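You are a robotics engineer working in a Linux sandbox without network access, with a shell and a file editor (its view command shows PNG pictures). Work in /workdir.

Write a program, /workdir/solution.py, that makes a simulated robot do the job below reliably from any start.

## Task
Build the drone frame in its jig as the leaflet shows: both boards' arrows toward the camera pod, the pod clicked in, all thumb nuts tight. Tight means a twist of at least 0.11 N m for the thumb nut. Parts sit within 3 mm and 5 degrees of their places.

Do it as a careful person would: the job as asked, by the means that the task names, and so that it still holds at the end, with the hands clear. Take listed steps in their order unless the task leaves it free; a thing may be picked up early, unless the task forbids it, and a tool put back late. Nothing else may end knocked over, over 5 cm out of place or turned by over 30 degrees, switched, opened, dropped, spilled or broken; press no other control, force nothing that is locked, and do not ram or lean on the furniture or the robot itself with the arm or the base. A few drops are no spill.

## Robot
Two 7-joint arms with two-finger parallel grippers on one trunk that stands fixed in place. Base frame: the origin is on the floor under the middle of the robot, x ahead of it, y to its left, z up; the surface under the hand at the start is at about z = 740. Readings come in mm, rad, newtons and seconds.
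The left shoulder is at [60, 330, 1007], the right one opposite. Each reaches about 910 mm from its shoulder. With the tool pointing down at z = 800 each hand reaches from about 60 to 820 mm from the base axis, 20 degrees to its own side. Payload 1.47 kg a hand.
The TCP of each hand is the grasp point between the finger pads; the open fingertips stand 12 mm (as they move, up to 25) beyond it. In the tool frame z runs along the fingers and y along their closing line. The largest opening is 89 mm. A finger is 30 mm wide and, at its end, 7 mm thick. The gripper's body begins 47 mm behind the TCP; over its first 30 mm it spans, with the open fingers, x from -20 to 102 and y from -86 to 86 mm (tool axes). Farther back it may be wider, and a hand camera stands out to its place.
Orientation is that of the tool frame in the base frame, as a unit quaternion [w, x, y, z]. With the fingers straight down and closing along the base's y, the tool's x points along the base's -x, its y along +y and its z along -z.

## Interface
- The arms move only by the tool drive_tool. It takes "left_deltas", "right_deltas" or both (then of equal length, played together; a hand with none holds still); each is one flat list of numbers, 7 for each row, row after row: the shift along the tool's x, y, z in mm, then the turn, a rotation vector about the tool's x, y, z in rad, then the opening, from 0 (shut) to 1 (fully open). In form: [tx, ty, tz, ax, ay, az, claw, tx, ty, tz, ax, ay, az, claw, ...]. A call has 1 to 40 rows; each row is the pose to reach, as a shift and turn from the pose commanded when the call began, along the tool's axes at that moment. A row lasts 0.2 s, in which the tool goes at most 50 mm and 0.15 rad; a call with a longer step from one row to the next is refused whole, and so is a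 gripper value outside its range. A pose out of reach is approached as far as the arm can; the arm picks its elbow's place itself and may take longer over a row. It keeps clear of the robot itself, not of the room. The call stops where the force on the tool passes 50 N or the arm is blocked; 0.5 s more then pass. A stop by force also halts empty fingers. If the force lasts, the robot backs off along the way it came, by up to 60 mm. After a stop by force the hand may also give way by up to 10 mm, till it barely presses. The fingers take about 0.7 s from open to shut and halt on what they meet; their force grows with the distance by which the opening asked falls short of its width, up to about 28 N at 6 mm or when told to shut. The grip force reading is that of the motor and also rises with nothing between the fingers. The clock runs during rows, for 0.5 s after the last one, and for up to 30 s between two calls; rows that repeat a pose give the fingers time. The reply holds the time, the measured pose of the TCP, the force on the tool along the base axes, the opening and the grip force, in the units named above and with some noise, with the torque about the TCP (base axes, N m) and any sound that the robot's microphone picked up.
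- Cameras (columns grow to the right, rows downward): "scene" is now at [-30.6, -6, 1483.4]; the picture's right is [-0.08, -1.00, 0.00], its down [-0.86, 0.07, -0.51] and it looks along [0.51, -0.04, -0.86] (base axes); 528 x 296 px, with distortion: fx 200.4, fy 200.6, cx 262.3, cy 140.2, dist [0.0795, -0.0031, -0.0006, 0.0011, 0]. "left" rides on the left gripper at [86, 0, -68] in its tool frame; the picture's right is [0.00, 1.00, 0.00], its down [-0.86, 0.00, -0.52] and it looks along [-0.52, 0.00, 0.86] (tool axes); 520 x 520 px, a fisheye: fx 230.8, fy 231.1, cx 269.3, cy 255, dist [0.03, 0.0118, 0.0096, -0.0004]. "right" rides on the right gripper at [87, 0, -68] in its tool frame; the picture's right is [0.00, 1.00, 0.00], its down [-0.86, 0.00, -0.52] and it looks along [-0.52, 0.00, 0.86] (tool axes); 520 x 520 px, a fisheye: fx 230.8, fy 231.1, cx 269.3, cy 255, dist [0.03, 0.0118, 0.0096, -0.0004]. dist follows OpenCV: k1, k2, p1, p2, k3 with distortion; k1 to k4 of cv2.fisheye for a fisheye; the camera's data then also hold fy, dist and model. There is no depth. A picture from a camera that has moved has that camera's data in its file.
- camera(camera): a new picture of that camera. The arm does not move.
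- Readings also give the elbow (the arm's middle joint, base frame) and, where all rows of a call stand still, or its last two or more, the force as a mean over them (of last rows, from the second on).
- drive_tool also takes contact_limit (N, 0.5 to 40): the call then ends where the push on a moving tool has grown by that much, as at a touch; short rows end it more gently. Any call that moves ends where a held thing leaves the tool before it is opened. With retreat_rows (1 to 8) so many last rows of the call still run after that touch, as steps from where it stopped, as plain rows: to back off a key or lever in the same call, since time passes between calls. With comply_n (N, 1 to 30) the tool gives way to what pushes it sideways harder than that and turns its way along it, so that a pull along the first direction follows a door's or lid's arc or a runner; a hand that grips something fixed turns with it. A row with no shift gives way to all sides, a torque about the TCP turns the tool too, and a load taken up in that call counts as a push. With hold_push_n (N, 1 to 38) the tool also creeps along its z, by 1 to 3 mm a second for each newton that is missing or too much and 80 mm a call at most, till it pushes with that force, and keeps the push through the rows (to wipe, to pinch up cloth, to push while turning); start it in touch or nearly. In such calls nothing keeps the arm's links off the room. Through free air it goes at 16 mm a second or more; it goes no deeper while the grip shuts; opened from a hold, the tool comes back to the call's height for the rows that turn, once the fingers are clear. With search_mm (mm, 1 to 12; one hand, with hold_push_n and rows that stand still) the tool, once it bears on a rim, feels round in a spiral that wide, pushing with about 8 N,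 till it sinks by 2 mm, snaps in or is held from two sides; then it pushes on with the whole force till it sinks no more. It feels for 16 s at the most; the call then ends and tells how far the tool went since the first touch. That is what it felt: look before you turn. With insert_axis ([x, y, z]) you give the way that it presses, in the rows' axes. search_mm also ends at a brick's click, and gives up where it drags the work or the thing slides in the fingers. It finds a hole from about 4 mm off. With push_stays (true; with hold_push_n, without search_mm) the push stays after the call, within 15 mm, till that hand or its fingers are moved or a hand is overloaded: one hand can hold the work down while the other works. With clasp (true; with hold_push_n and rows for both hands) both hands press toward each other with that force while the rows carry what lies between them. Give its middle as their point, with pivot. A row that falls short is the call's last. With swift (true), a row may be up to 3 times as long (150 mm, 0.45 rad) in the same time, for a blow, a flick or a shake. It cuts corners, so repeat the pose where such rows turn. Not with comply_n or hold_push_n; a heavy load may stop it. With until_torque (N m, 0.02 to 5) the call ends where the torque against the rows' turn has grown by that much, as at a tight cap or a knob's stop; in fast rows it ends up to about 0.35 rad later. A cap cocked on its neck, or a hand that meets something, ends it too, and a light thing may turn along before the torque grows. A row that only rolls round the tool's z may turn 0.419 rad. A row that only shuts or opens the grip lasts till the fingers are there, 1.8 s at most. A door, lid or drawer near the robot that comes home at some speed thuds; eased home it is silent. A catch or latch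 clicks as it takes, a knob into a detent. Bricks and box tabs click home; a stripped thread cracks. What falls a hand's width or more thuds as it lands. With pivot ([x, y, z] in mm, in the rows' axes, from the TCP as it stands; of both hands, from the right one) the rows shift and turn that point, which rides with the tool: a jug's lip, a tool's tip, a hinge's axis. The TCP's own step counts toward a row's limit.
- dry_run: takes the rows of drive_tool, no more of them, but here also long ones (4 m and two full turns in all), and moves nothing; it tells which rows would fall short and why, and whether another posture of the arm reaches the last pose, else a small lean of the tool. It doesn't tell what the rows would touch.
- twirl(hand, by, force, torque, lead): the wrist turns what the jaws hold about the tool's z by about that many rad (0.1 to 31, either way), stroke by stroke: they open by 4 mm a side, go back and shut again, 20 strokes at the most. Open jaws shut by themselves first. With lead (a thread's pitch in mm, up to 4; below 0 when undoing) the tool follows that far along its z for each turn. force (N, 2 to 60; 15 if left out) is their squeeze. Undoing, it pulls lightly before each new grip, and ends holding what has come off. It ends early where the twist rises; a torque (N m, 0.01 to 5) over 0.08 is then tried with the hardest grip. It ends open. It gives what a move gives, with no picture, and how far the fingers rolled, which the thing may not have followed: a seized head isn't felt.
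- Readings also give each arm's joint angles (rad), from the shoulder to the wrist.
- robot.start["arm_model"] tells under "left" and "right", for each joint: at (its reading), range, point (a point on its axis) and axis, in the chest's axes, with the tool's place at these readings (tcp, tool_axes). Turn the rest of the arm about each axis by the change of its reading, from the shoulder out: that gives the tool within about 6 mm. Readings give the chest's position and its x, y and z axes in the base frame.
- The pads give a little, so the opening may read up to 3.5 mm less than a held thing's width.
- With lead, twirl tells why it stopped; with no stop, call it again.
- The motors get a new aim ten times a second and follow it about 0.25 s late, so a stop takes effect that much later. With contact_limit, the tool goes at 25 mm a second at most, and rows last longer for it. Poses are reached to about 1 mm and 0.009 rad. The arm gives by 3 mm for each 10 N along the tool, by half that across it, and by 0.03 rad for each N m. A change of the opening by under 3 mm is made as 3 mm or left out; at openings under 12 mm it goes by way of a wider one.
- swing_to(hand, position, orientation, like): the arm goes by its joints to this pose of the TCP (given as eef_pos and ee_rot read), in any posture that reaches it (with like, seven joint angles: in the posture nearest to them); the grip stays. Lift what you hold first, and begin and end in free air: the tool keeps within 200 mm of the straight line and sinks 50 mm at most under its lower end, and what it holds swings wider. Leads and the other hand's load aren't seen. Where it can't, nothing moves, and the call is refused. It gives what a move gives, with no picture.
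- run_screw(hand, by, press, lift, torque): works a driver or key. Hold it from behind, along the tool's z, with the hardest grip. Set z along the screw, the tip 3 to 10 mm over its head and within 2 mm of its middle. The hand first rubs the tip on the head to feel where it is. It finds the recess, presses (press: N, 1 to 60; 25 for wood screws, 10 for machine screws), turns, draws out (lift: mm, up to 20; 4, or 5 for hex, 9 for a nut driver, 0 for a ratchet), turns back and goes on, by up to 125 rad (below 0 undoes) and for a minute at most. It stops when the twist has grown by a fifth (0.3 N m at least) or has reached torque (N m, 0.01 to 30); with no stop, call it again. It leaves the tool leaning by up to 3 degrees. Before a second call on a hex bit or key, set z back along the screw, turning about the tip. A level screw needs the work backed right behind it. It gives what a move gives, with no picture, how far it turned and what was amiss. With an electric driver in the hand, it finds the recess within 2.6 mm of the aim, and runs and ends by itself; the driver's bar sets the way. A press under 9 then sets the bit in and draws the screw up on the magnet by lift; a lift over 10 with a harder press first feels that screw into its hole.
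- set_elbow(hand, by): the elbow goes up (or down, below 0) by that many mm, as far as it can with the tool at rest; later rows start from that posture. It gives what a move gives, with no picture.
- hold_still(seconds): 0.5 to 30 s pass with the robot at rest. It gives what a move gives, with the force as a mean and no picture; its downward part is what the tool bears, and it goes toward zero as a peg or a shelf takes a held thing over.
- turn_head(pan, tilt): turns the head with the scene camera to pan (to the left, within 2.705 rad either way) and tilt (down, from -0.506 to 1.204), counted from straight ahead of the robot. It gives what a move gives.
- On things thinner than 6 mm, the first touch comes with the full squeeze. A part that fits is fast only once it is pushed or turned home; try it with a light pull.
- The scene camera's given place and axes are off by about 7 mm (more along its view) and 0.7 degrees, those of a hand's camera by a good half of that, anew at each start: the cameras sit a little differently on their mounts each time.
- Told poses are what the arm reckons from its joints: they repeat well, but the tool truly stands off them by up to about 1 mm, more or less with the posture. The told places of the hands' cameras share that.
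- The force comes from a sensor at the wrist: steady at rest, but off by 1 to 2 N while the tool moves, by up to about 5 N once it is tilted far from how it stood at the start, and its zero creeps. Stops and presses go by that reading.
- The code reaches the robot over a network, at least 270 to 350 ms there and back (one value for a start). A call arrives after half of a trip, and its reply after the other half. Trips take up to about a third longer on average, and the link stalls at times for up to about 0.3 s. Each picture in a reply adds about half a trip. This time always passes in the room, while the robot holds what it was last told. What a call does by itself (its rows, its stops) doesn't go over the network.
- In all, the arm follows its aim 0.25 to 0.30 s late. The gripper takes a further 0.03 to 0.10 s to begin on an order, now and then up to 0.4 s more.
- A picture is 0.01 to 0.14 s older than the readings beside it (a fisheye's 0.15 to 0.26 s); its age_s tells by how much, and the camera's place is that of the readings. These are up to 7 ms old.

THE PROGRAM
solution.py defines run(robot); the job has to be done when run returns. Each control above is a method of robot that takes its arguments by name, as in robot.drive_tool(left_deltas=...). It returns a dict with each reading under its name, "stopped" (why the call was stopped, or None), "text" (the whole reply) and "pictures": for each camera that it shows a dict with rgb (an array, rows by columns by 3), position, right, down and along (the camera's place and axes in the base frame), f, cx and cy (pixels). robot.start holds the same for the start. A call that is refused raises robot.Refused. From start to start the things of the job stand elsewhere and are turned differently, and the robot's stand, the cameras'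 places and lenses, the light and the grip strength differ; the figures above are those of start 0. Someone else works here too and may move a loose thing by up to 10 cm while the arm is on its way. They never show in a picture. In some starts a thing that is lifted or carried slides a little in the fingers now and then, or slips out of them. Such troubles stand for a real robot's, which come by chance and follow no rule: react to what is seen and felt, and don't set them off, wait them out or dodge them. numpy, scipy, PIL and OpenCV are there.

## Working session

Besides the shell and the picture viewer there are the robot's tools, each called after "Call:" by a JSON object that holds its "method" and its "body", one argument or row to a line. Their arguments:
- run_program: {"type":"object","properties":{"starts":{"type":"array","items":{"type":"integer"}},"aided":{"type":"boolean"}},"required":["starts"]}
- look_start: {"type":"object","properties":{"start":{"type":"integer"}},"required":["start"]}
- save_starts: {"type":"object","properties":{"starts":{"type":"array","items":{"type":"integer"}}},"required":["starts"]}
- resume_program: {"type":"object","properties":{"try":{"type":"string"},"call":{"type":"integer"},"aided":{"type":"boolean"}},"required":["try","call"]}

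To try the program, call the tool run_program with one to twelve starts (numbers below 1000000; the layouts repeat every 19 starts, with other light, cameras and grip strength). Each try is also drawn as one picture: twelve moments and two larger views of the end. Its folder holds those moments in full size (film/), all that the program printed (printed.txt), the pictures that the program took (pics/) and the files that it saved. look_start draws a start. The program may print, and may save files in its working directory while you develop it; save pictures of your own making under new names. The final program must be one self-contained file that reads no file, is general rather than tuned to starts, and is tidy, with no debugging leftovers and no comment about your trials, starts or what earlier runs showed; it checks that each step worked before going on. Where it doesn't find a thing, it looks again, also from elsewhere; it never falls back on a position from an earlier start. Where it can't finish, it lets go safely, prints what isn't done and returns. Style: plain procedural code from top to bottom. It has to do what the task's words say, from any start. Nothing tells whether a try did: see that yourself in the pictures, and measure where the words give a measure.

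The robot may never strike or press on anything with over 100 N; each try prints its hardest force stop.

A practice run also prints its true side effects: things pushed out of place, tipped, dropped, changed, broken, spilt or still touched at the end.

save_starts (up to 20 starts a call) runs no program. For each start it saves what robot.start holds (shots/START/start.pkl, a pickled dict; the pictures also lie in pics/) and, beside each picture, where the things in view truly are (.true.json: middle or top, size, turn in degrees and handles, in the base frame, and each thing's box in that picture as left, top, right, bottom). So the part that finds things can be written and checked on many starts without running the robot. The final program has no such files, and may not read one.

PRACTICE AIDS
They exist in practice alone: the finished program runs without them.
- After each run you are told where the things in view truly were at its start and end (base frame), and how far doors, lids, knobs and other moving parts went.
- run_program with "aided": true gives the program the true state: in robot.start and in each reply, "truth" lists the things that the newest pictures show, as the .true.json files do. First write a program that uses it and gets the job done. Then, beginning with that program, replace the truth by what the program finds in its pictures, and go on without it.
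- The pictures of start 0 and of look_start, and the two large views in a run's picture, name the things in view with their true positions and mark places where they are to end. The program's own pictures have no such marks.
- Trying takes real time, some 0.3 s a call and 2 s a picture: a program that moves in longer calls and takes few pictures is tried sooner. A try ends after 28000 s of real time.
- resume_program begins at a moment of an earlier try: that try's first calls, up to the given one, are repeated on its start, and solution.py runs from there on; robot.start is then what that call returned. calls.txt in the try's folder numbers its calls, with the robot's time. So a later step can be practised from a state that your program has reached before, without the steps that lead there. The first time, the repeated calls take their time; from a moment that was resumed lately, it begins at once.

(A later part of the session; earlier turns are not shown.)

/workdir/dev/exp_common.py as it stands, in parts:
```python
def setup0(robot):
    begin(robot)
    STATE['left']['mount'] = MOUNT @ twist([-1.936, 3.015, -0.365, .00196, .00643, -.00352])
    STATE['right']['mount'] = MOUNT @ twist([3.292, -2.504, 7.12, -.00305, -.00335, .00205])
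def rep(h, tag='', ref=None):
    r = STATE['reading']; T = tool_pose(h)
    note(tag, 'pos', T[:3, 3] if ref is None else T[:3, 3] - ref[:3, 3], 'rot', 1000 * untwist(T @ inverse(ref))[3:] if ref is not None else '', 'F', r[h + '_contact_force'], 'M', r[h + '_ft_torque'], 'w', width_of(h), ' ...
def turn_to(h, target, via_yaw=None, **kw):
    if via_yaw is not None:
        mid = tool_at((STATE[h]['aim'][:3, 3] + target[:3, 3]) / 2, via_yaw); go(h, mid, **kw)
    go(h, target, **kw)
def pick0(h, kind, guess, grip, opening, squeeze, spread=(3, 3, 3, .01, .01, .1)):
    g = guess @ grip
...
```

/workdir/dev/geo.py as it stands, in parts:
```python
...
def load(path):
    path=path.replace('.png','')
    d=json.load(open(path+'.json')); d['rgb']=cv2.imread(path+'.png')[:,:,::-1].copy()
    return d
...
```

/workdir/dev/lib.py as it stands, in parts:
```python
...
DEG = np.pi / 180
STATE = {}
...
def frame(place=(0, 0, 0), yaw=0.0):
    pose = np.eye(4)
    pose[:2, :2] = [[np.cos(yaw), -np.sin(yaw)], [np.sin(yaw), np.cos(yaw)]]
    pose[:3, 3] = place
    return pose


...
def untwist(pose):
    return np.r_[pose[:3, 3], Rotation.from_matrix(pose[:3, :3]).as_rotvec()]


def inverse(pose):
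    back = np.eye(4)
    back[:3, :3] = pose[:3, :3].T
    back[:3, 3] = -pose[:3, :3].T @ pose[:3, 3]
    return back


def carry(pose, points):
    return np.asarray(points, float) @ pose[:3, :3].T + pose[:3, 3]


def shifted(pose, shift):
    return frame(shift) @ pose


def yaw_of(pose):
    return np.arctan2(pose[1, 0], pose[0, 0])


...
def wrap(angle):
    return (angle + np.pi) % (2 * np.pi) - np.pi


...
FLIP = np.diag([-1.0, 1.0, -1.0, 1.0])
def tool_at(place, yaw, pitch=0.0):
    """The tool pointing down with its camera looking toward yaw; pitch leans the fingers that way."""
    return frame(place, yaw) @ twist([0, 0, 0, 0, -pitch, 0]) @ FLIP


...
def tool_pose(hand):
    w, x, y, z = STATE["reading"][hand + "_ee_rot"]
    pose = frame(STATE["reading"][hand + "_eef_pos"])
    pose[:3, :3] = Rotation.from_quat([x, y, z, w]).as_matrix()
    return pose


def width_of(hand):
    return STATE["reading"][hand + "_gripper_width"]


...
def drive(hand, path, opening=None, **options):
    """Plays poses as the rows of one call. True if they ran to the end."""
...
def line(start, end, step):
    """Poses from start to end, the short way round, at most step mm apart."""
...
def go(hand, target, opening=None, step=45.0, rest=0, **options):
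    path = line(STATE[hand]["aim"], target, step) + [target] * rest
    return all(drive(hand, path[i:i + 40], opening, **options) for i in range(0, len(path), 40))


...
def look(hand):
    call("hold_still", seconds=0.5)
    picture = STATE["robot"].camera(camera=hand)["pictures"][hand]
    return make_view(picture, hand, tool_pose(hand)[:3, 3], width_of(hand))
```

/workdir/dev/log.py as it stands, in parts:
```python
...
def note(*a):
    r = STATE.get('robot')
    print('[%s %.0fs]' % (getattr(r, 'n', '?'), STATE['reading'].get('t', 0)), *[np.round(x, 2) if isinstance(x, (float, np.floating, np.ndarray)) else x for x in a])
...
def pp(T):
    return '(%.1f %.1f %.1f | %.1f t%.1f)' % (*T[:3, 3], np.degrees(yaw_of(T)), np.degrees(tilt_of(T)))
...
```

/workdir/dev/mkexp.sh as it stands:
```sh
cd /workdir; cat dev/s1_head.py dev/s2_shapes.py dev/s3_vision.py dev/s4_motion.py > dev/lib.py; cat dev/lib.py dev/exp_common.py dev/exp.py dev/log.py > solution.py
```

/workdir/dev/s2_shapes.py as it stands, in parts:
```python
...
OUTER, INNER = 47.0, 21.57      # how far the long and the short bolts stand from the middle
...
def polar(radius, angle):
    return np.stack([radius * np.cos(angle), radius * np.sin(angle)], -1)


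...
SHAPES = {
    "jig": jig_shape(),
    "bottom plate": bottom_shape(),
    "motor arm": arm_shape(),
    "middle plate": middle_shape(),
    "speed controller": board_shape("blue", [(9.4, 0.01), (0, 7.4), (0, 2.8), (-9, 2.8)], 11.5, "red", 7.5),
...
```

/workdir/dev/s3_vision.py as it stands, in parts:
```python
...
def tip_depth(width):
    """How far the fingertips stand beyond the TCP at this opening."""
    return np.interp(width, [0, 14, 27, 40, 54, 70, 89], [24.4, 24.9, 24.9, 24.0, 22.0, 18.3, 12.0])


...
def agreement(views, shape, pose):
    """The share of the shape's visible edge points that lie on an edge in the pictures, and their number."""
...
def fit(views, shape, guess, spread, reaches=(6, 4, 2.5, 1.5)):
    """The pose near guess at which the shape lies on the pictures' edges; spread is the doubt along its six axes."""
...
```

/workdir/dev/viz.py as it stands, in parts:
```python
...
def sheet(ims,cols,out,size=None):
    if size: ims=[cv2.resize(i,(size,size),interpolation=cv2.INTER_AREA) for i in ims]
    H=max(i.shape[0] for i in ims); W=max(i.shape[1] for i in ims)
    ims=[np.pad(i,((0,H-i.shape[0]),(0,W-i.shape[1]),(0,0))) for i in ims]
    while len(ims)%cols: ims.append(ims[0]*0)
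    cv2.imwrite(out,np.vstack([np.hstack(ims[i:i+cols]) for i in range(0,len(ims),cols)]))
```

Call:
{"method": "run_program", "body": {
  "starts": [0]
}}

```text
start 0: the program ran to its end; ended at 141 s after 96 calls; force stops 0; side effects: none; picture: runs/006_start0/film.png
truly, at the start (base frame, mm): motor arm middle [459.0, 372.0, 772.0], turned 0.0 degrees; motor arm middle [459.0, 314.0, 772.0], turned 0.0 degrees; motor arm middle [586.0, 238.0, 759.0], turned -73.0 degrees; motor arm middle [459.0, 198.0, 772.0], turned 0.0 degrees; middle plate middle [318.0, 215.0, 755.0], turned -90.0 degrees; top plate middle [318.0, 332.0, 756.0], turned -90.0 degrees; speed controller middle [318.0, -210.0, 757.0], turned -90.0 degrees; flight controller middle [318.0, -292.0, 757.0], turned -90.0 degrees; spacer middle [554.0, -316.0, 754.0], turned -164.0 degrees; spacer middle [508.0, -143.0, 754.0], turned -92.0 degrees; spacer middle [587.0, -167.0, 754.0], turned -20.0 degrees; spacer middle [607.0, -214.0, 754.0], turned -113.0 degrees; thumb nut middle [255.0, -242.0, 745.0], turned -139.0 degrees; thumb nut middle [405.0, -145.0, 745.0], turned -20.0 degrees; thumb nut middle [420.0, -277.0, 751.0], turned 47.0 degrees; thumb nut middle [406.0, -342.0, 751.0], turned -34.0 degrees
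truly, at the end (base frame, mm): motor arm middle [459.0, 372.0, 772.0], turned 0.0 degrees; motor arm middle [459.0, 314.0, 772.0], turned 0.0 degrees; motor arm middle [586.0, 238.0, 759.0], turned -73.0 degrees; motor arm middle [490.0, 58.0, 772.0], turned 45.0 degrees; middle plate middle [318.0, 215.0, 755.0], turned -90.0 degrees; top plate middle [318.0, 332.0, 756.0], turned -90.0 degrees; speed controller middle [318.0, -210.0, 757.0], turned -90.0 degrees; flight controller middle [318.0, -292.0, 757.0], turned -90.0 degrees; spacer middle [554.0, -316.0, 754.0], turned -164.0 degrees; spacer middle [508.0, -143.0, 754.0], turned -92.0 degrees; spacer middle [587.0, -167.0, 754.0], turned -20.0 degrees; spacer middle [607.0, -214.0, 754.0], turned -113.0 degrees; thumb nut middle [255.0, -242.0, 745.0], turned -139.0 degrees; thumb nut middle [405.0, -145.0, 745.0], turned -20.0 degrees; thumb nut middle [420.0, -277.0, 751.0], turned 47.0 degrees; thumb nut middle [406.0, -342.0, 751.0], turned -34.0 degrees
.0] w 13.6 g 27.6 | stopped in row 7 (left hand): the force on the tool changed by as much as was asked; the commanded pose now lies on the row's line, as far along as the tool got | stopped in row 7 (left hand): the force on the tool changed by as much as was asked; the commanded pose now lies on the row's line, as far along as the tool got
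[69 103s]   still pos [ 3.12  0.81 48.46] rot [ 3.99 -3.96 -0.86] F [0.2, -0.2, -0.3] M [0.02, 0.03, 0.0] w 13.6 g 28.0 |  | 
[75 112s] over (0, 3.5) pos [ 0.52  3.31 54.16] rot [ 4.62  4.96 -0.8 ] F [0.0, -0.1, -0.6] M [0.01, 0.0, 0.01] w 13.6 g 28.0 |  | 
[76 114s]   in pos [ 0.72  3.31 47.36] rot [-3.53  3.74 -0.83] F [0.2, -0.2, 0.0] M [-0.01, 0.03, 0.01] w 13.6 g 28.5 | stopped in row 7 (left hand): the force on the tool changed by as much as was asked; the commanded pose now lies on the row's line, as far along as the tool got | stopped in row 7 (left hand): the force on the tool changed by as much as was asked; the commanded pose now lies on the row's line, as far along as the tool got
[77 116s]   still pos [ 0.72  3.21 47.56] rot [ 3.54  2.35 -0.82] F [0.4, -0.2, 0.3] M [-0.04, 0.09, 0.01] w 13.6 g 27.1 |  | 
[80 118s] in hand [-0.42  0.13  0.17  0.1  -5.38 -2.96] (np.float64(0.72), 125) jig (429.5 -0.3 753.0 | 90.2 t0.0)
[83 123s] over pos [-0.02 -0.05 53.73] rot [ 0.35  0.01 -3.79] F [0.1, -0.2, -0.8] M [0.03, 0.01, 0.0] w 13.6 g 28.1 |  | 
[84 125s]   z44 pos [ 0.18 -0.15 44.03] rot [-0.42  1.86 -3.78] F [-0.2, -0.1, -0.4] M [0.01, -0.04, 0.01] w 13.6 g 28.2 |  | 
[85 127s]   z34 pos [-0.42  0.15 34.33] rot [ 2.2   0.78 -3.78] F [0.3, 0.1, -0.5] M [-0.02, 0.04, 0.01] w 13.6 g 27.5 |  | 
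[86 128s]   z28 pos [ 0.48 -0.15 28.23] rot [ 0.35  0.01 -3.79] F [0.2, 0.0, -0.6] M [-0.01, 0.02, 0.0] w 13.6 g 27.7 |  | 
[87 130s]   z20 pos [-0.02 -0.05 20.13] rot [-0.42  1.86 -3.78] F [0.0, 0.0, -0.5] M [0.01, -0.01, -0.01] w 13.6 g 27.8 |  | 
[88 131s]   z10 pos [-0.62 -0.05 10.33] rot [ 0.35  0.01 -3.79] F [0.2, 0.0, -0.5] M [0.0, 0.03, 0.01] w 13.6 g 27.3 |  | 
[89 133s]   z3 pos [-0.12 -0.05  3.03] rot [ 0.36  0.02 -5.63] F [0.2, 0.0, 0.0] M [0.0, 0.03, 0.0] w 13.6 g 28.0 |  | 
[90 134s]   z-2 pos [ 1.28 -0.45  1.53] rot [ 6.05 -8.46 -1.21] F [-1.8, 0.5, 5.5] M [0.25, -0.15, 0.07] w 13.6 g 27.6 |  | 
[93 138s] open pos [ 1.58 -0.45  1.43] rot [ 6.05 -8.46 -1.21] F [0.1, 0.2, -0.1] M [-0.04, 0.01, 0.0] w 26.0 g 0.2 |  | 
[96 141s] [-0.3  -1.56  0.36 -0.    0.01 -0.  ] (np.float64(0.7540983606557377), 244)
real 200 s
```

```bash
cd /workdir; cat > dev/pr.sh <<'E'
#!/bin/sh
sed -E 's/stopped in row ([0-9]+) \([a-z]+ hand\): the force on the tool changed by as much as was asked; the commanded pose now lies on the row.s line, as far along as the tool got/TOUCH\1/g; s/np.float64\(([0-9.]{1,4})[0-9]*\)/\1/g' $1/printed.txt | cut -c1-${2:-260}
E
chmod +x dev/pr.sh; dev/pr.sh runs/006_start0 900 | head -24; grep -v -E "camera|hold_still" runs/006_start0/calls.txt | head -3; python3 - <<'E'
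import pickle,cv2,numpy as np,sys
sys.path.insert(0,'/workdir/dev'); import viz
L=pickle.load(open('/workdir/runs/006_start0/log.pkl','rb'))
ims=[cv2.imdecode(e['picture']['png'],1)[:,:,::-1] for e in L if e['name']=='camera']
viz.sheet([np.ascontiguousarray(i) for i in ims[3:9]],3,'/workdir/tmp/a.png')
E
```

```text
[7 10s] jig (429.5 -0.2 752.9 | 90.2 t0.0) (429.7 -0.1 752.9 | 90.2 t0.0)
[14 20s] motor arm (398.1 197.8 753.1 | 0.1 t0.2) (0.92, 487)
[20 29s] down pos [ 0.6   0.08 -0.35] rot [ 6.01 -7.99 -0.41] F [-0.1, -0.1, 0.0] M [0.01, -0.03, 0.01] w 26.0 g 0.1 |  | 
[21 31s] shut pos [ 0.5   0.08 -0.25] rot [ 6.01 -7.99 -0.41] F [0.2, -0.2, 0.1] M [0.01, -0.01, 0.0] w 13.6 g 28.2 |  | 
[23 34s] up pos [-0.6  -0.02 89.95] rot [ 6.01 -5.99 -0.41] F [0.1, -0.6, -0.8] M [0.09, 0.03, -0.01] w 13.6 g 28.2 |  | 
[25 35s] in hand [ 0.03  0.37  0.05  0.13  3.69 -0.34] (0.86, 125)
[26 35s] {'stopped': None, 'text': 'left hand would fall short: row 2 (row 2: joint 7 at its end (1 is at the shoulder); short by 261.0 mm and 0.0 rad; no clear posture reaches the last pose from here)', 'left hand would fall short': 'row 2 (row 2: joint 7 at its end (1 is at the shoulder); short by 261.0 mm and 0.0 rad; no clear posture reaches the last pose from here)', 'pictures': {}}
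[30 41s] in hand [ 0.34 -0.1   0.07  0.16  0.2   2.33] (0.79, 124) jig (429.7 -0.4 753.0 | 90.2 t0.0)
[35 49s] over (0, 0) pos [-0.08  0.61 53.86] rot [ 2.78  4.22 -5.27] F [-0.1, -0.4, -0.5] M [0.05, -0.02, 0.01] w 13.6 g 28.2 |  | 
[36 51s]   in pos [-0.28  0.21 39.46] rot [ 2.78  4.22 -5.27] F [0.3, -0.3, -0.4] M [0.04, 0.06, 0.0] w 13.6 g 27.9 |  | 
[37 53s]   still pos [-0.18  0.11 39.76] rot [ 0.94  3.45 -5.28] F [0.0, -0.1, -0.8] M [0.01, 0.0, 0.0] w 13.6 g 27.8 |  | 
[43 62s] over (0.7, 0) pos [ 0.52  0.11 54.16] rot [0.15 5.25 3.65] F [0.2, -0.2, -0.6] M [0.03, 0.03, 0.0] w 13.6 g 28.1 |  | 
[44 64s]   in pos [ 1.42 -0.49 39.76] rot [2.   6.01 3.66] F [0.3, -0.3, -0.6] M [0.05, 0.03, 0.0] w 13.6 g 27.9 |  | 
[45 65s]   still pos [ 1.52 -0.49 40.06] rot [0.15 5.25 3.65] F [0.2, -0.3, -0.4] M [0.03, 0.02, 0.0] w 13.6 g 28.1 |  | 
[51 74s] over (1.4, 0) pos [ 1.12 -0.09 53.96] rot [-0.76 -8.09 -4.59] F [0.0, -0.3, -0.7] M [0.04, -0.01, 0.0] w 13.6 g 27.9 |  | 
[52 77s]   in pos [ 1.52  0.11 39.26] rot [-0.76 -8.09 -4.59] F [0.4, 0.0, -0.3] M [-0.01, 0.05, 0.01] w 13.6 g 27.9 |  | 
[53 78s]   still pos [ 1.52  0.01 39.56] rot [-0.76 -8.09 -4.59] F [0.2, -0.1, -0.5] M [0.02, 0.03, 0.0] w 13.6 g 27.7 |  | 
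[59 87s] over (0, -1.4) pos [ 0.12 -1.69 54.06] rot [-0.93  2.63  3.63] F [0.2, -0.3, -0.7] M [0.03, 0.03, 0.0] w 13.6 g 27.9 |  | 
[60 89s]   in pos [-0.78 -0.89 39.16] rot [-1.53 -6.24 -4.58] F [0.3, -0.1, -0.7] M [0.02, 0.04, 0.0] w 13.6 g 28.0 |  | 
[61 90s]   still pos [-0.68 -1.09 39.36] rot [-1.53 -6.24 -4.58] F [0.3, 0.0, -0.6] M [0.0, 0.04, 0.0] w 13.6 g 28.5 |  | 
[67 99s] over (2.2, 0) pos [ 2.92  0.41 54.36] rot [-0.92  2.64  1.79] F [0.2, 0.1, -0.5] M [-0.01, 0.02, 0.0] w 13.6 g 27.7 |  | 
[68 102s]   in pos [ 3.32  0.41 48.06] rot [-3.53  3.74 -0.83] F [0.0, -0.2, -0.6] M [0.03, 0.01, 0.0] w 13.6 g 27.6 | TOUCH7 | TOUCH7
[69 103s]   still pos [ 3.12  0.81 48.46] rot [ 3.99 -3.96 -0.86] F [0.2, -0.2, -0.3] M [0.02, 0.03, 0.0] w 13.6 g 28.0 |  | 
[75 112s] over (0, 3.5) pos [ 0.52  3.31 54.16] rot [ 4.62  4.96 -0.8 ] F [0.0, -0.1, -0.6] M [0.01, 0.0, 0.01] w 13.6 g 28.0 |  | 
1 2.0 s drive_tool
2 4.0 s drive_tool
5 9.1 s drive_tool
```

View /workdir/tmp/a.png

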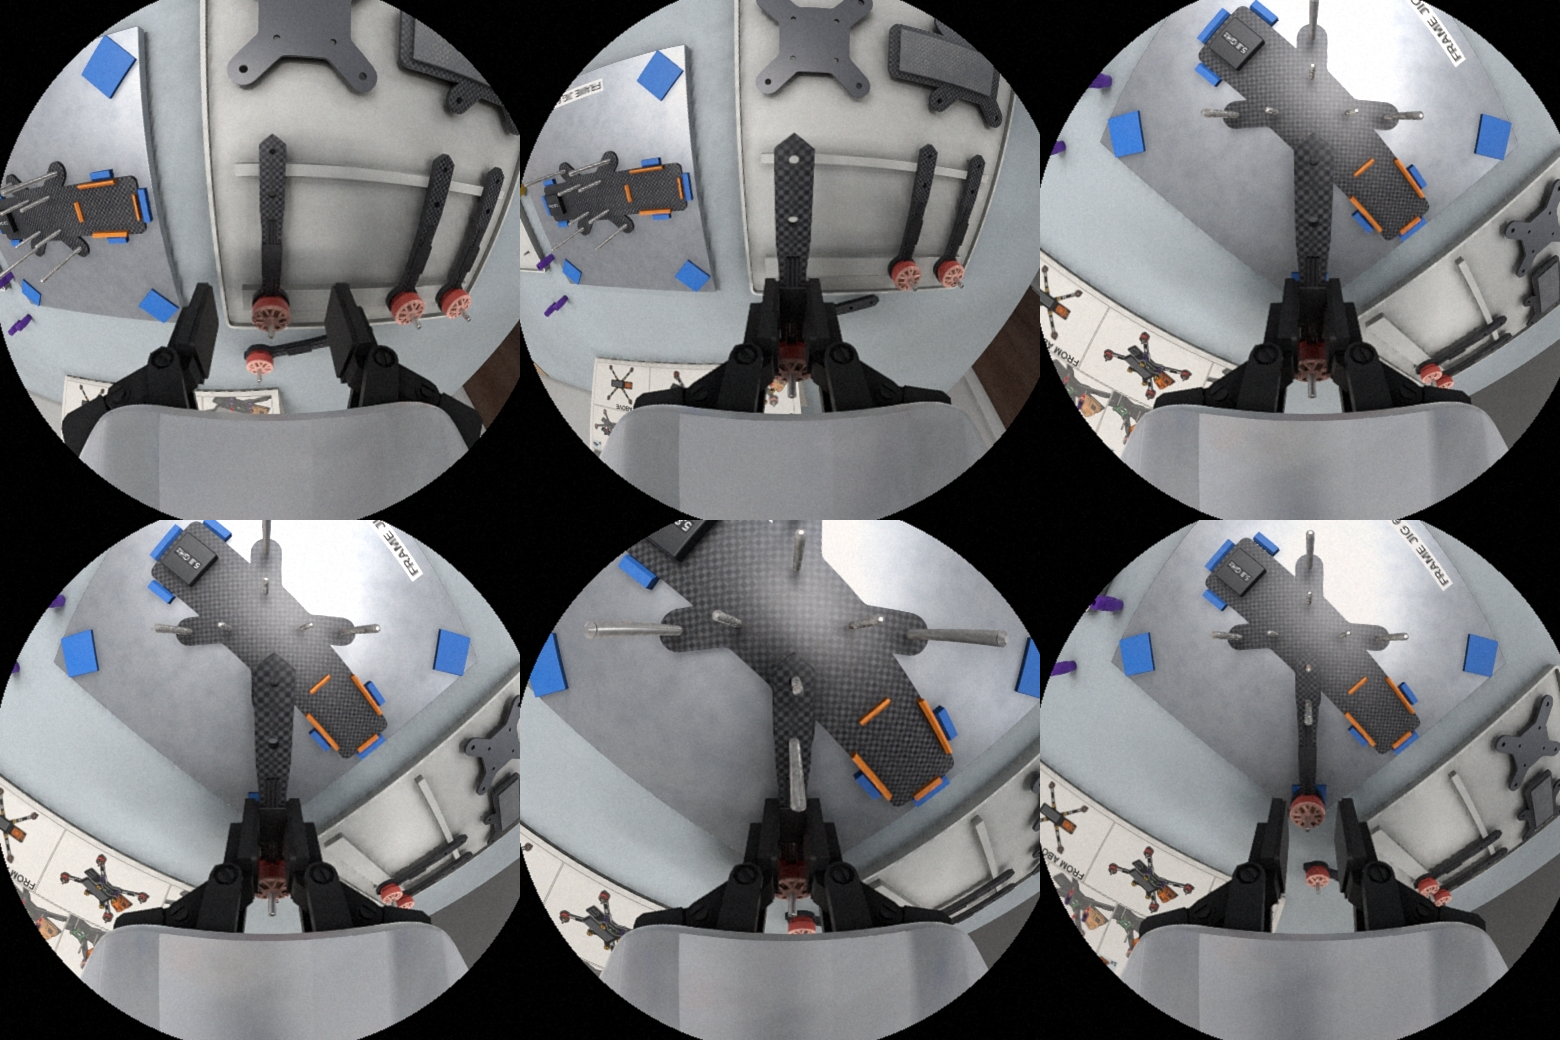

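```bash
cd /workdir; python3 - <<'E'
s=open('dev/exp_common.py').read()
i=s.index('def rep('); j=s.index('def turn_to')
s=s[:i]+'''def rep(h, tag='', ref=None):
    r = STATE['reading']; T = tool_pose(h)
    extra = r['text'].split('head pan')[-1].split('\\n', 1)[1:]
    note(tag, 'pos', T[:3, 3] if ref is None else T[:3, 3] - ref[:3, 3], 'F', r[h + '_contact_force'], 'M', r[h + '_ft_torque'], 'w', width_of(h), 'g', r[h + '_grip_force'], '|', ' / '.join(extra).replace('\\n', ' / '), '|' , [l for l in r['text'].split('\\n') if 'sound' in l or 'heard' in l])
'''+s[j:]
s+='''
YAW = {'left': 0.0, 'right': 0.0}
def fly(h, place, yaw, opening=None, step=45):
    a = STATE[h]['aim']; y0 = YAW[h]; place = np.array(place, float)
    n = int(max(1, np.ceil(np.linalg.norm(place - a[:3, 3]) / step), np.ceil(abs(yaw - y0) / 0.14)))
    path = [tool_at(a[:3, 3] + (place - a[:3, 3]) * i / n, y0 + (yaw - y0) * i / n) for i in range(1, n + 1)]
    for i in range(0, n, 20):
        drive(h, path[i:i + 20], opening)
    YAW[h] = yaw
def near(yaw, ref):
    return ref + wrap(yaw - ref)
def tyaw(T):
    return yaw_of(T @ FLIP)
def pick1(h, kind, guess, grip, opening, ref, squeeze=0, spread=(3, 3, 3, .01, .01, .1)):
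    g = guess @ grip; y = near(tyaw(g), ref * DEG)
    fly(h, [g[0, 3], g[1, 3], 865], y, 70); v1 = look(h)
    fly(h, g[:3, 3] + [0, 0, 50], y); v2 = look(h)
    P = fit([v1, v2], SHAPES[kind], guess, spread); note(kind, pp(P), agreement([v1, v2], SHAPES[kind], P))
    P = frame(P[:3, 3], yaw_of(P)); g = P @ grip
    go(h, shifted(g, (0, 0, 12)), opening=opening, rest=2)
    go(h, g, step=5, contact_limit=6, rest=1); rep(h, 'down', g)
    go(h, STATE[h]['aim'], opening=squeeze); rep(h, 'shut', g)
    held = inverse(tool_pose(h)) @ P
    drive(h, line(g, shifted(g, (0, 0, 16)), 8) + line(shifted(g, (0, 0, 16)), frame((0, 0, 865 - g[2, 3])) @ g, 30))
    v = look(h)
    sp = np.array([1, 1, .3, .005, .01, .02]) * (np.array(spread) > 0)
    H = fit([v], SHAPES[kind], v['tool'] @ held, sp)
    note('in hand', untwist(inverse(v['tool'] @ held) @ H) * [1, 1, 1, 1e3, 1e3, 1e3], agreement([v], SHAPES[kind], H))
    return inverse(v['tool']) @ H
def place1(h, kind, held, seat, ref, clear, opening, stop=0.5, push=False):
    goal = seat @ inverse(held); y = near(tyaw(goal), ref * DEG)
    fly(h, [goal[0, 3], goal[1, 3], 865], y, step=35)
    go(h, shifted(goal, (0, 0, clear + 3)), step=20)
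    v = look(h); H = fit([v], SHAPES[kind], v['tool'] @ held, [1, 1, .3, .005, .01, .02])
    note('over', untwist(inverse(v['tool'] @ held) @ H) * [1, 1, 1, 1e3, 1e3, 1e3], agreement([v], SHAPES[kind], H)); rep(h, 'over', goal)
    go(h, shifted(goal, (0, 0, stop)), step=4, contact_limit=8, rest=1); rep(h, 'in', goal)
    if push:
        go(h, STATE[h]['aim'], rest=10, hold_push_n=15); rep(h, 'push 15', goal)
        go(h, STATE[h]['aim'], rest=10, hold_push_n=30); rep(h, 'push 30', goal)
    if opening is None:
        return goal
    go(h, STATE[h]['aim'], opening=opening); rep(h, 'open', goal)
    go(h, shifted(goal, (0, 0, 865 - goal[2, 3])), step=20)
    v = look(h); P = fit([v], SHAPES[kind], seat, [2, 2, .3, .003, .003, .05]); note('seated', untwist(inverse(seat) @ P) * [1, 1, 1, 1e3, 1e3, 1e3], agreement([v], SHAPES[kind], P))
'''
open('dev/exp_common.py','w').write(s)
E
cat > dev/exp.py <<'E'
def run(robot):
    setup0(robot)
    fly('right', (400, -420, 950), 0)
    h = 'left'
    J = frame((429.6, -0.2, 752.9), 90.2 * DEG)
    grip = tool_at((72, 0, 0.8 + tip_depth(13)), 0)
    for guess, ref, a, pref in [(frame((398, 198, 753), 0), 0, 225, -30), (frame((398, 314, 753), 0), 0, -45, 45), (frame((398, 372, 753), 0), 0, 135, 225), (frame((568.3, 296.2, 740), -73 * DEG), 287, 45, 135)]:
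        held = pick1(h, 'motor arm', guess, grip, 26, ref)
        place1(h, 'motor arm', held, J @ frame((0, 0, 0), a * DEG) @ frame((INNER, 0, 0)), pref, 50, 24)
    held = pick1(h, 'middle plate', frame((318, 215, 753), 90 * DEG), tool_at((0, 0, -0.5 + tip_depth(55)), 0), 66, 90)
    place1(h, 'middle plate', held, J @ frame((0, 0, 6)), 90, 45, 64)
    fly(h, (400, 400, 950), 90 * DEG)
    h = 'right'
    J = frame((430.5, -0.3, 753.2), 89.9 * DEG)
    held = pick1(h, 'speed controller', frame((318, -210, 753), 90 * DEG), tool_at((0, 0, 1 + tip_depth(41)), np.pi), 54, -90)
    place1(h, 'speed controller', held, J @ frame((0, 0, 9)), -90, 23, 50)
    held = pick1(h, 'flight controller', frame((318, -292, 753), 90 * DEG), tool_at((0, 0, 1 + tip_depth(38)), np.pi), 52, -90)
    place1(h, 'flight controller', held, J @ frame((0, 0, 17)), -90, 15, 48)
    held = pick1(h, 'camera pod', frame((386, -219, 745.5), -67 * DEG), tool_at((0, 0, 10 + tip_depth(35)), 0), 50, -67, spread=(3, 3, .3, .001, .001, .1))
    place1(h, 'camera pod', held, J @ frame((78, 0, 0)), -270, 12, 46, stop=-1, push=True)
    for p, a in [((508, -143), 45), ((554, -316), 135), ((587, -167), 225), ((607, -214), 315)]:
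        held = pick1(h, 'spacer', frame((*p, 740), 0), tool_at((0, 0, 10 + tip_depth(11)), 0), 26, 0, spread=(3, 3, 1, 0, 0, 0))
        place1(h, 'spacer', held, frame(carry(J, (*polar(OUTER, a * DEG), 9)), (-90 if a < 0 else 0) * DEG), 0, 42, 20)
    fly(h, (400, -400, 950), 0)
    h = 'left'
    J = frame((429.6, -0.2, 752.9), 90.2 * DEG)
    held = pick1(h, 'top plate', frame((318, 351, 753), 90 * DEG), tool_at((0, 0, -2 + tip_depth(55)), 0), 66, 90)
    place1(h, 'top plate', held, J @ frame((0, 0, 37)), 90, 14, 64)
    fly(h, (400, 400, 950), 90 * DEG)
    h = 'right'
    J = frame((430.5, -0.3, 753.2), 89.9 * DEG)
    held = pick1(h, 'thumb nut', frame((420, -277, 745.5), -90 * DEG), tool_at((0, 0, 2 + tip_depth(16)), 0), 28, -90, spread=(3, 3, 1, 0, 0, 0))
    goal = place1(h, 'thumb nut', held, frame(carry(J, (*polar(OUTER, 225 * DEG), 40)), -90 * DEG), -90, 12, None)
    note(untwist(held))
E
sh dev/mkexp.sh
```

```text
(no output)
```

Call:
{"method": "run_program", "body": {
  "starts": [0]
}}

```text
start 0: the program crashed; ended at 245 s after 163 calls; force stops 0; side effects: kf bottom was pushed out of place; kf pod is still touched; picture: runs/007_start0/film.png
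truly, at the start (base frame, mm): motor arm middle [459.0, 372.0, 772.0], turned 0.0 degrees; motor arm middle [459.0, 314.0, 772.0], turned 0.0 degrees; motor arm middle [586.0, 238.0, 759.0], turned -73.0 degrees; motor arm middle [459.0, 198.0, 772.0], turned 0.0 degrees; middle plate middle [318.0, 215.0, 755.0], turned -90.0 degrees; top plate middle [318.0, 332.0, 756.0], turned -90.0 degrees; speed controller middle [318.0, -210.0, 757.0], turned -90.0 degrees; flight controller middle [318.0, -292.0, 757.0], turned -90.0 degrees; spacer middle [554.0, -316.0, 754.0], turned -164.0 degrees; spacer middle [508.0, -143.0, 754.0], turned -92.0 degrees; spacer middle [587.0, -167.0, 754.0], turned -20.0 degrees; spacer middle [607.0, -214.0, 754.0], turned -113.0 degrees; thumb nut middle [255.0, -242.0, 745.0], turned -139.0 degrees; thumb nut middle [405.0, -145.0, 745.0], turned -20.0 degrees; thumb nut middle [420.0, -277.0, 751.0], turned 47.0 degrees; thumb nut middle [406.0, -342.0, 751.0], turned -34.0 degrees
truly, at the end (base frame, mm): motor arm middle [252.0, -354.0, 775.0], turned -139.0 degrees; motor arm middle [378.0, -242.0, 781.0], turned 41.0 degrees; motor arm middle [255.0, -238.0, 781.0], turned 135.0 degrees; motor arm middle [371.0, -361.0, 775.0], turned -49.0 degrees; middle plate middle [315.0, -298.0, 780.0], turned -92.0 degrees; top plate middle [318.0, 332.0, 756.0], turned -90.0 degrees; speed controller middle [326.0, -229.0, 756.0], turned -108.0 degrees; spacer middle [554.0, -316.0, 754.0], turned -164.0 degrees; spacer middle [508.0, -143.0, 754.0], turned -92.0 degrees; spacer middle [587.0, -167.0, 754.0], turned -20.0 degrees; spacer middle [607.0, -214.0, 754.0], turned -113.0 degrees; thumb nut middle [255.0, -242.0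, 745.0], turned -139.0 degrees; thumb nut middle [405.0, -145.0, 745.0], turned -20.0 degrees; thumb nut middle [406.0, -342.0, 751.0], turned -34.0 degrees; camera pod middle [376.0, -201.0, 838.0], turned 112.0 degrees; hardware tray middle [400.0, -262.0, 748.0], turned -90.0 degrees
09), 110)
[145 221s] over [ 1.01  0.08 -0.09 -0.38 -0.65 -6.68] (np.float64(0.0603448275862069), 116)
[145 221s] over pos [-0.22  0.2  17.78] F [-0.1, 0.0, 0.1] M [0.02, -0.01, 0.01] w 0.0 g 0.1 |  | []
[146 224s] in pos [-0.22  0.7   0.08] F [-0.2, 0.0, 0.0] M [0.02, -0.03, 0.01] w 0.0 g 0.0 |  | []
[147 225s] open pos [-0.32  0.7   0.28] F [0.0, 0.0, 0.1] M [0.01, -0.01, 0.01] w 48.0 g 0.1 |  | []
[150 228s] seated [0. 0. 0. 0. 0. 0.] (np.float64(0.0), 179)
[156 235s] camera pod (385.8 -218.6 745.5 | -64.4 t0.0) (np.float64(0.16483516483516483), 273)
[158 239s] down pos [ 5.25  2.08 14.24] F [-0.8, -0.6, 2.4] M [0.04, -0.06, 0.0] w 49.9 g 0.3 | stopped in row 3 (right hand): the force on the tool changed by as much as was asked; the commanded pose now lies on the row's line, as far along as the tool got | []
[159 241s] shut pos [ 7.85  2.98 17.44] F [0.6, 0.6, 8.6] M [0.07, -0.16, 0.02] w 35.6 g 28.1 |  | []
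[162 244s] in hand [-0.58 -0.08 -0.06  0.11 -1.72 -0.53] (np.float64(0.01694915254237288), 118)
real 352 s
Traceback (most recent call last):
  File "solution.py", line 667, in run
    _run(_Logged(robot))
    ~~~~^^^^^^^^^^^^^^^^
  File "solution.py", line 611, in run
    place1(h, 'camera pod', held, J @ frame((78, 0, 0)), -270, 12, 46, stop=-1, push=True)
    ~~~~~~^^^^^^^^^^^^^^^^^^^^^^^^^^^^^^^^^^^^^^^^^^^^^^^^^^^^^^^^^^^^^^^^^^^^^^^^^^^^^^^^
  File "solution.py", line 579, in place1
    fly(h, [goal[0, 3], goal[1, 3], 865], y, step=35)
    ~~~^^^^^^^^^^^^^^^^^^^^^^^^^^^^^^^^^^^^^^^^^^^^^^
  File "solution.py", line 555, in fly
    drive(h, path[i:i + 20], opening)
    ~~~~~^^^^^^^^^^^^^^^^^^^^^^^^^^^^
  File "solution.py", line 467, in drive
    reply = call("drive_tool", **{hand + "_deltas": rows_for(start, path, arm["opening"])}, **options)
  File "solution.py", line 438, in call
    STATE["reading"] = getattr(STATE["robot"], name)(**arguments)
                       ~~~~~~~~~~~~~~~~~~~~~~~~~~~~~^^^^^^^^^^^^^
  File "solution.py", line 641, in f
    r = getattr(self._r, name)(**kw)
Refused: row 1 steps farther than a row can; nothing moved
```

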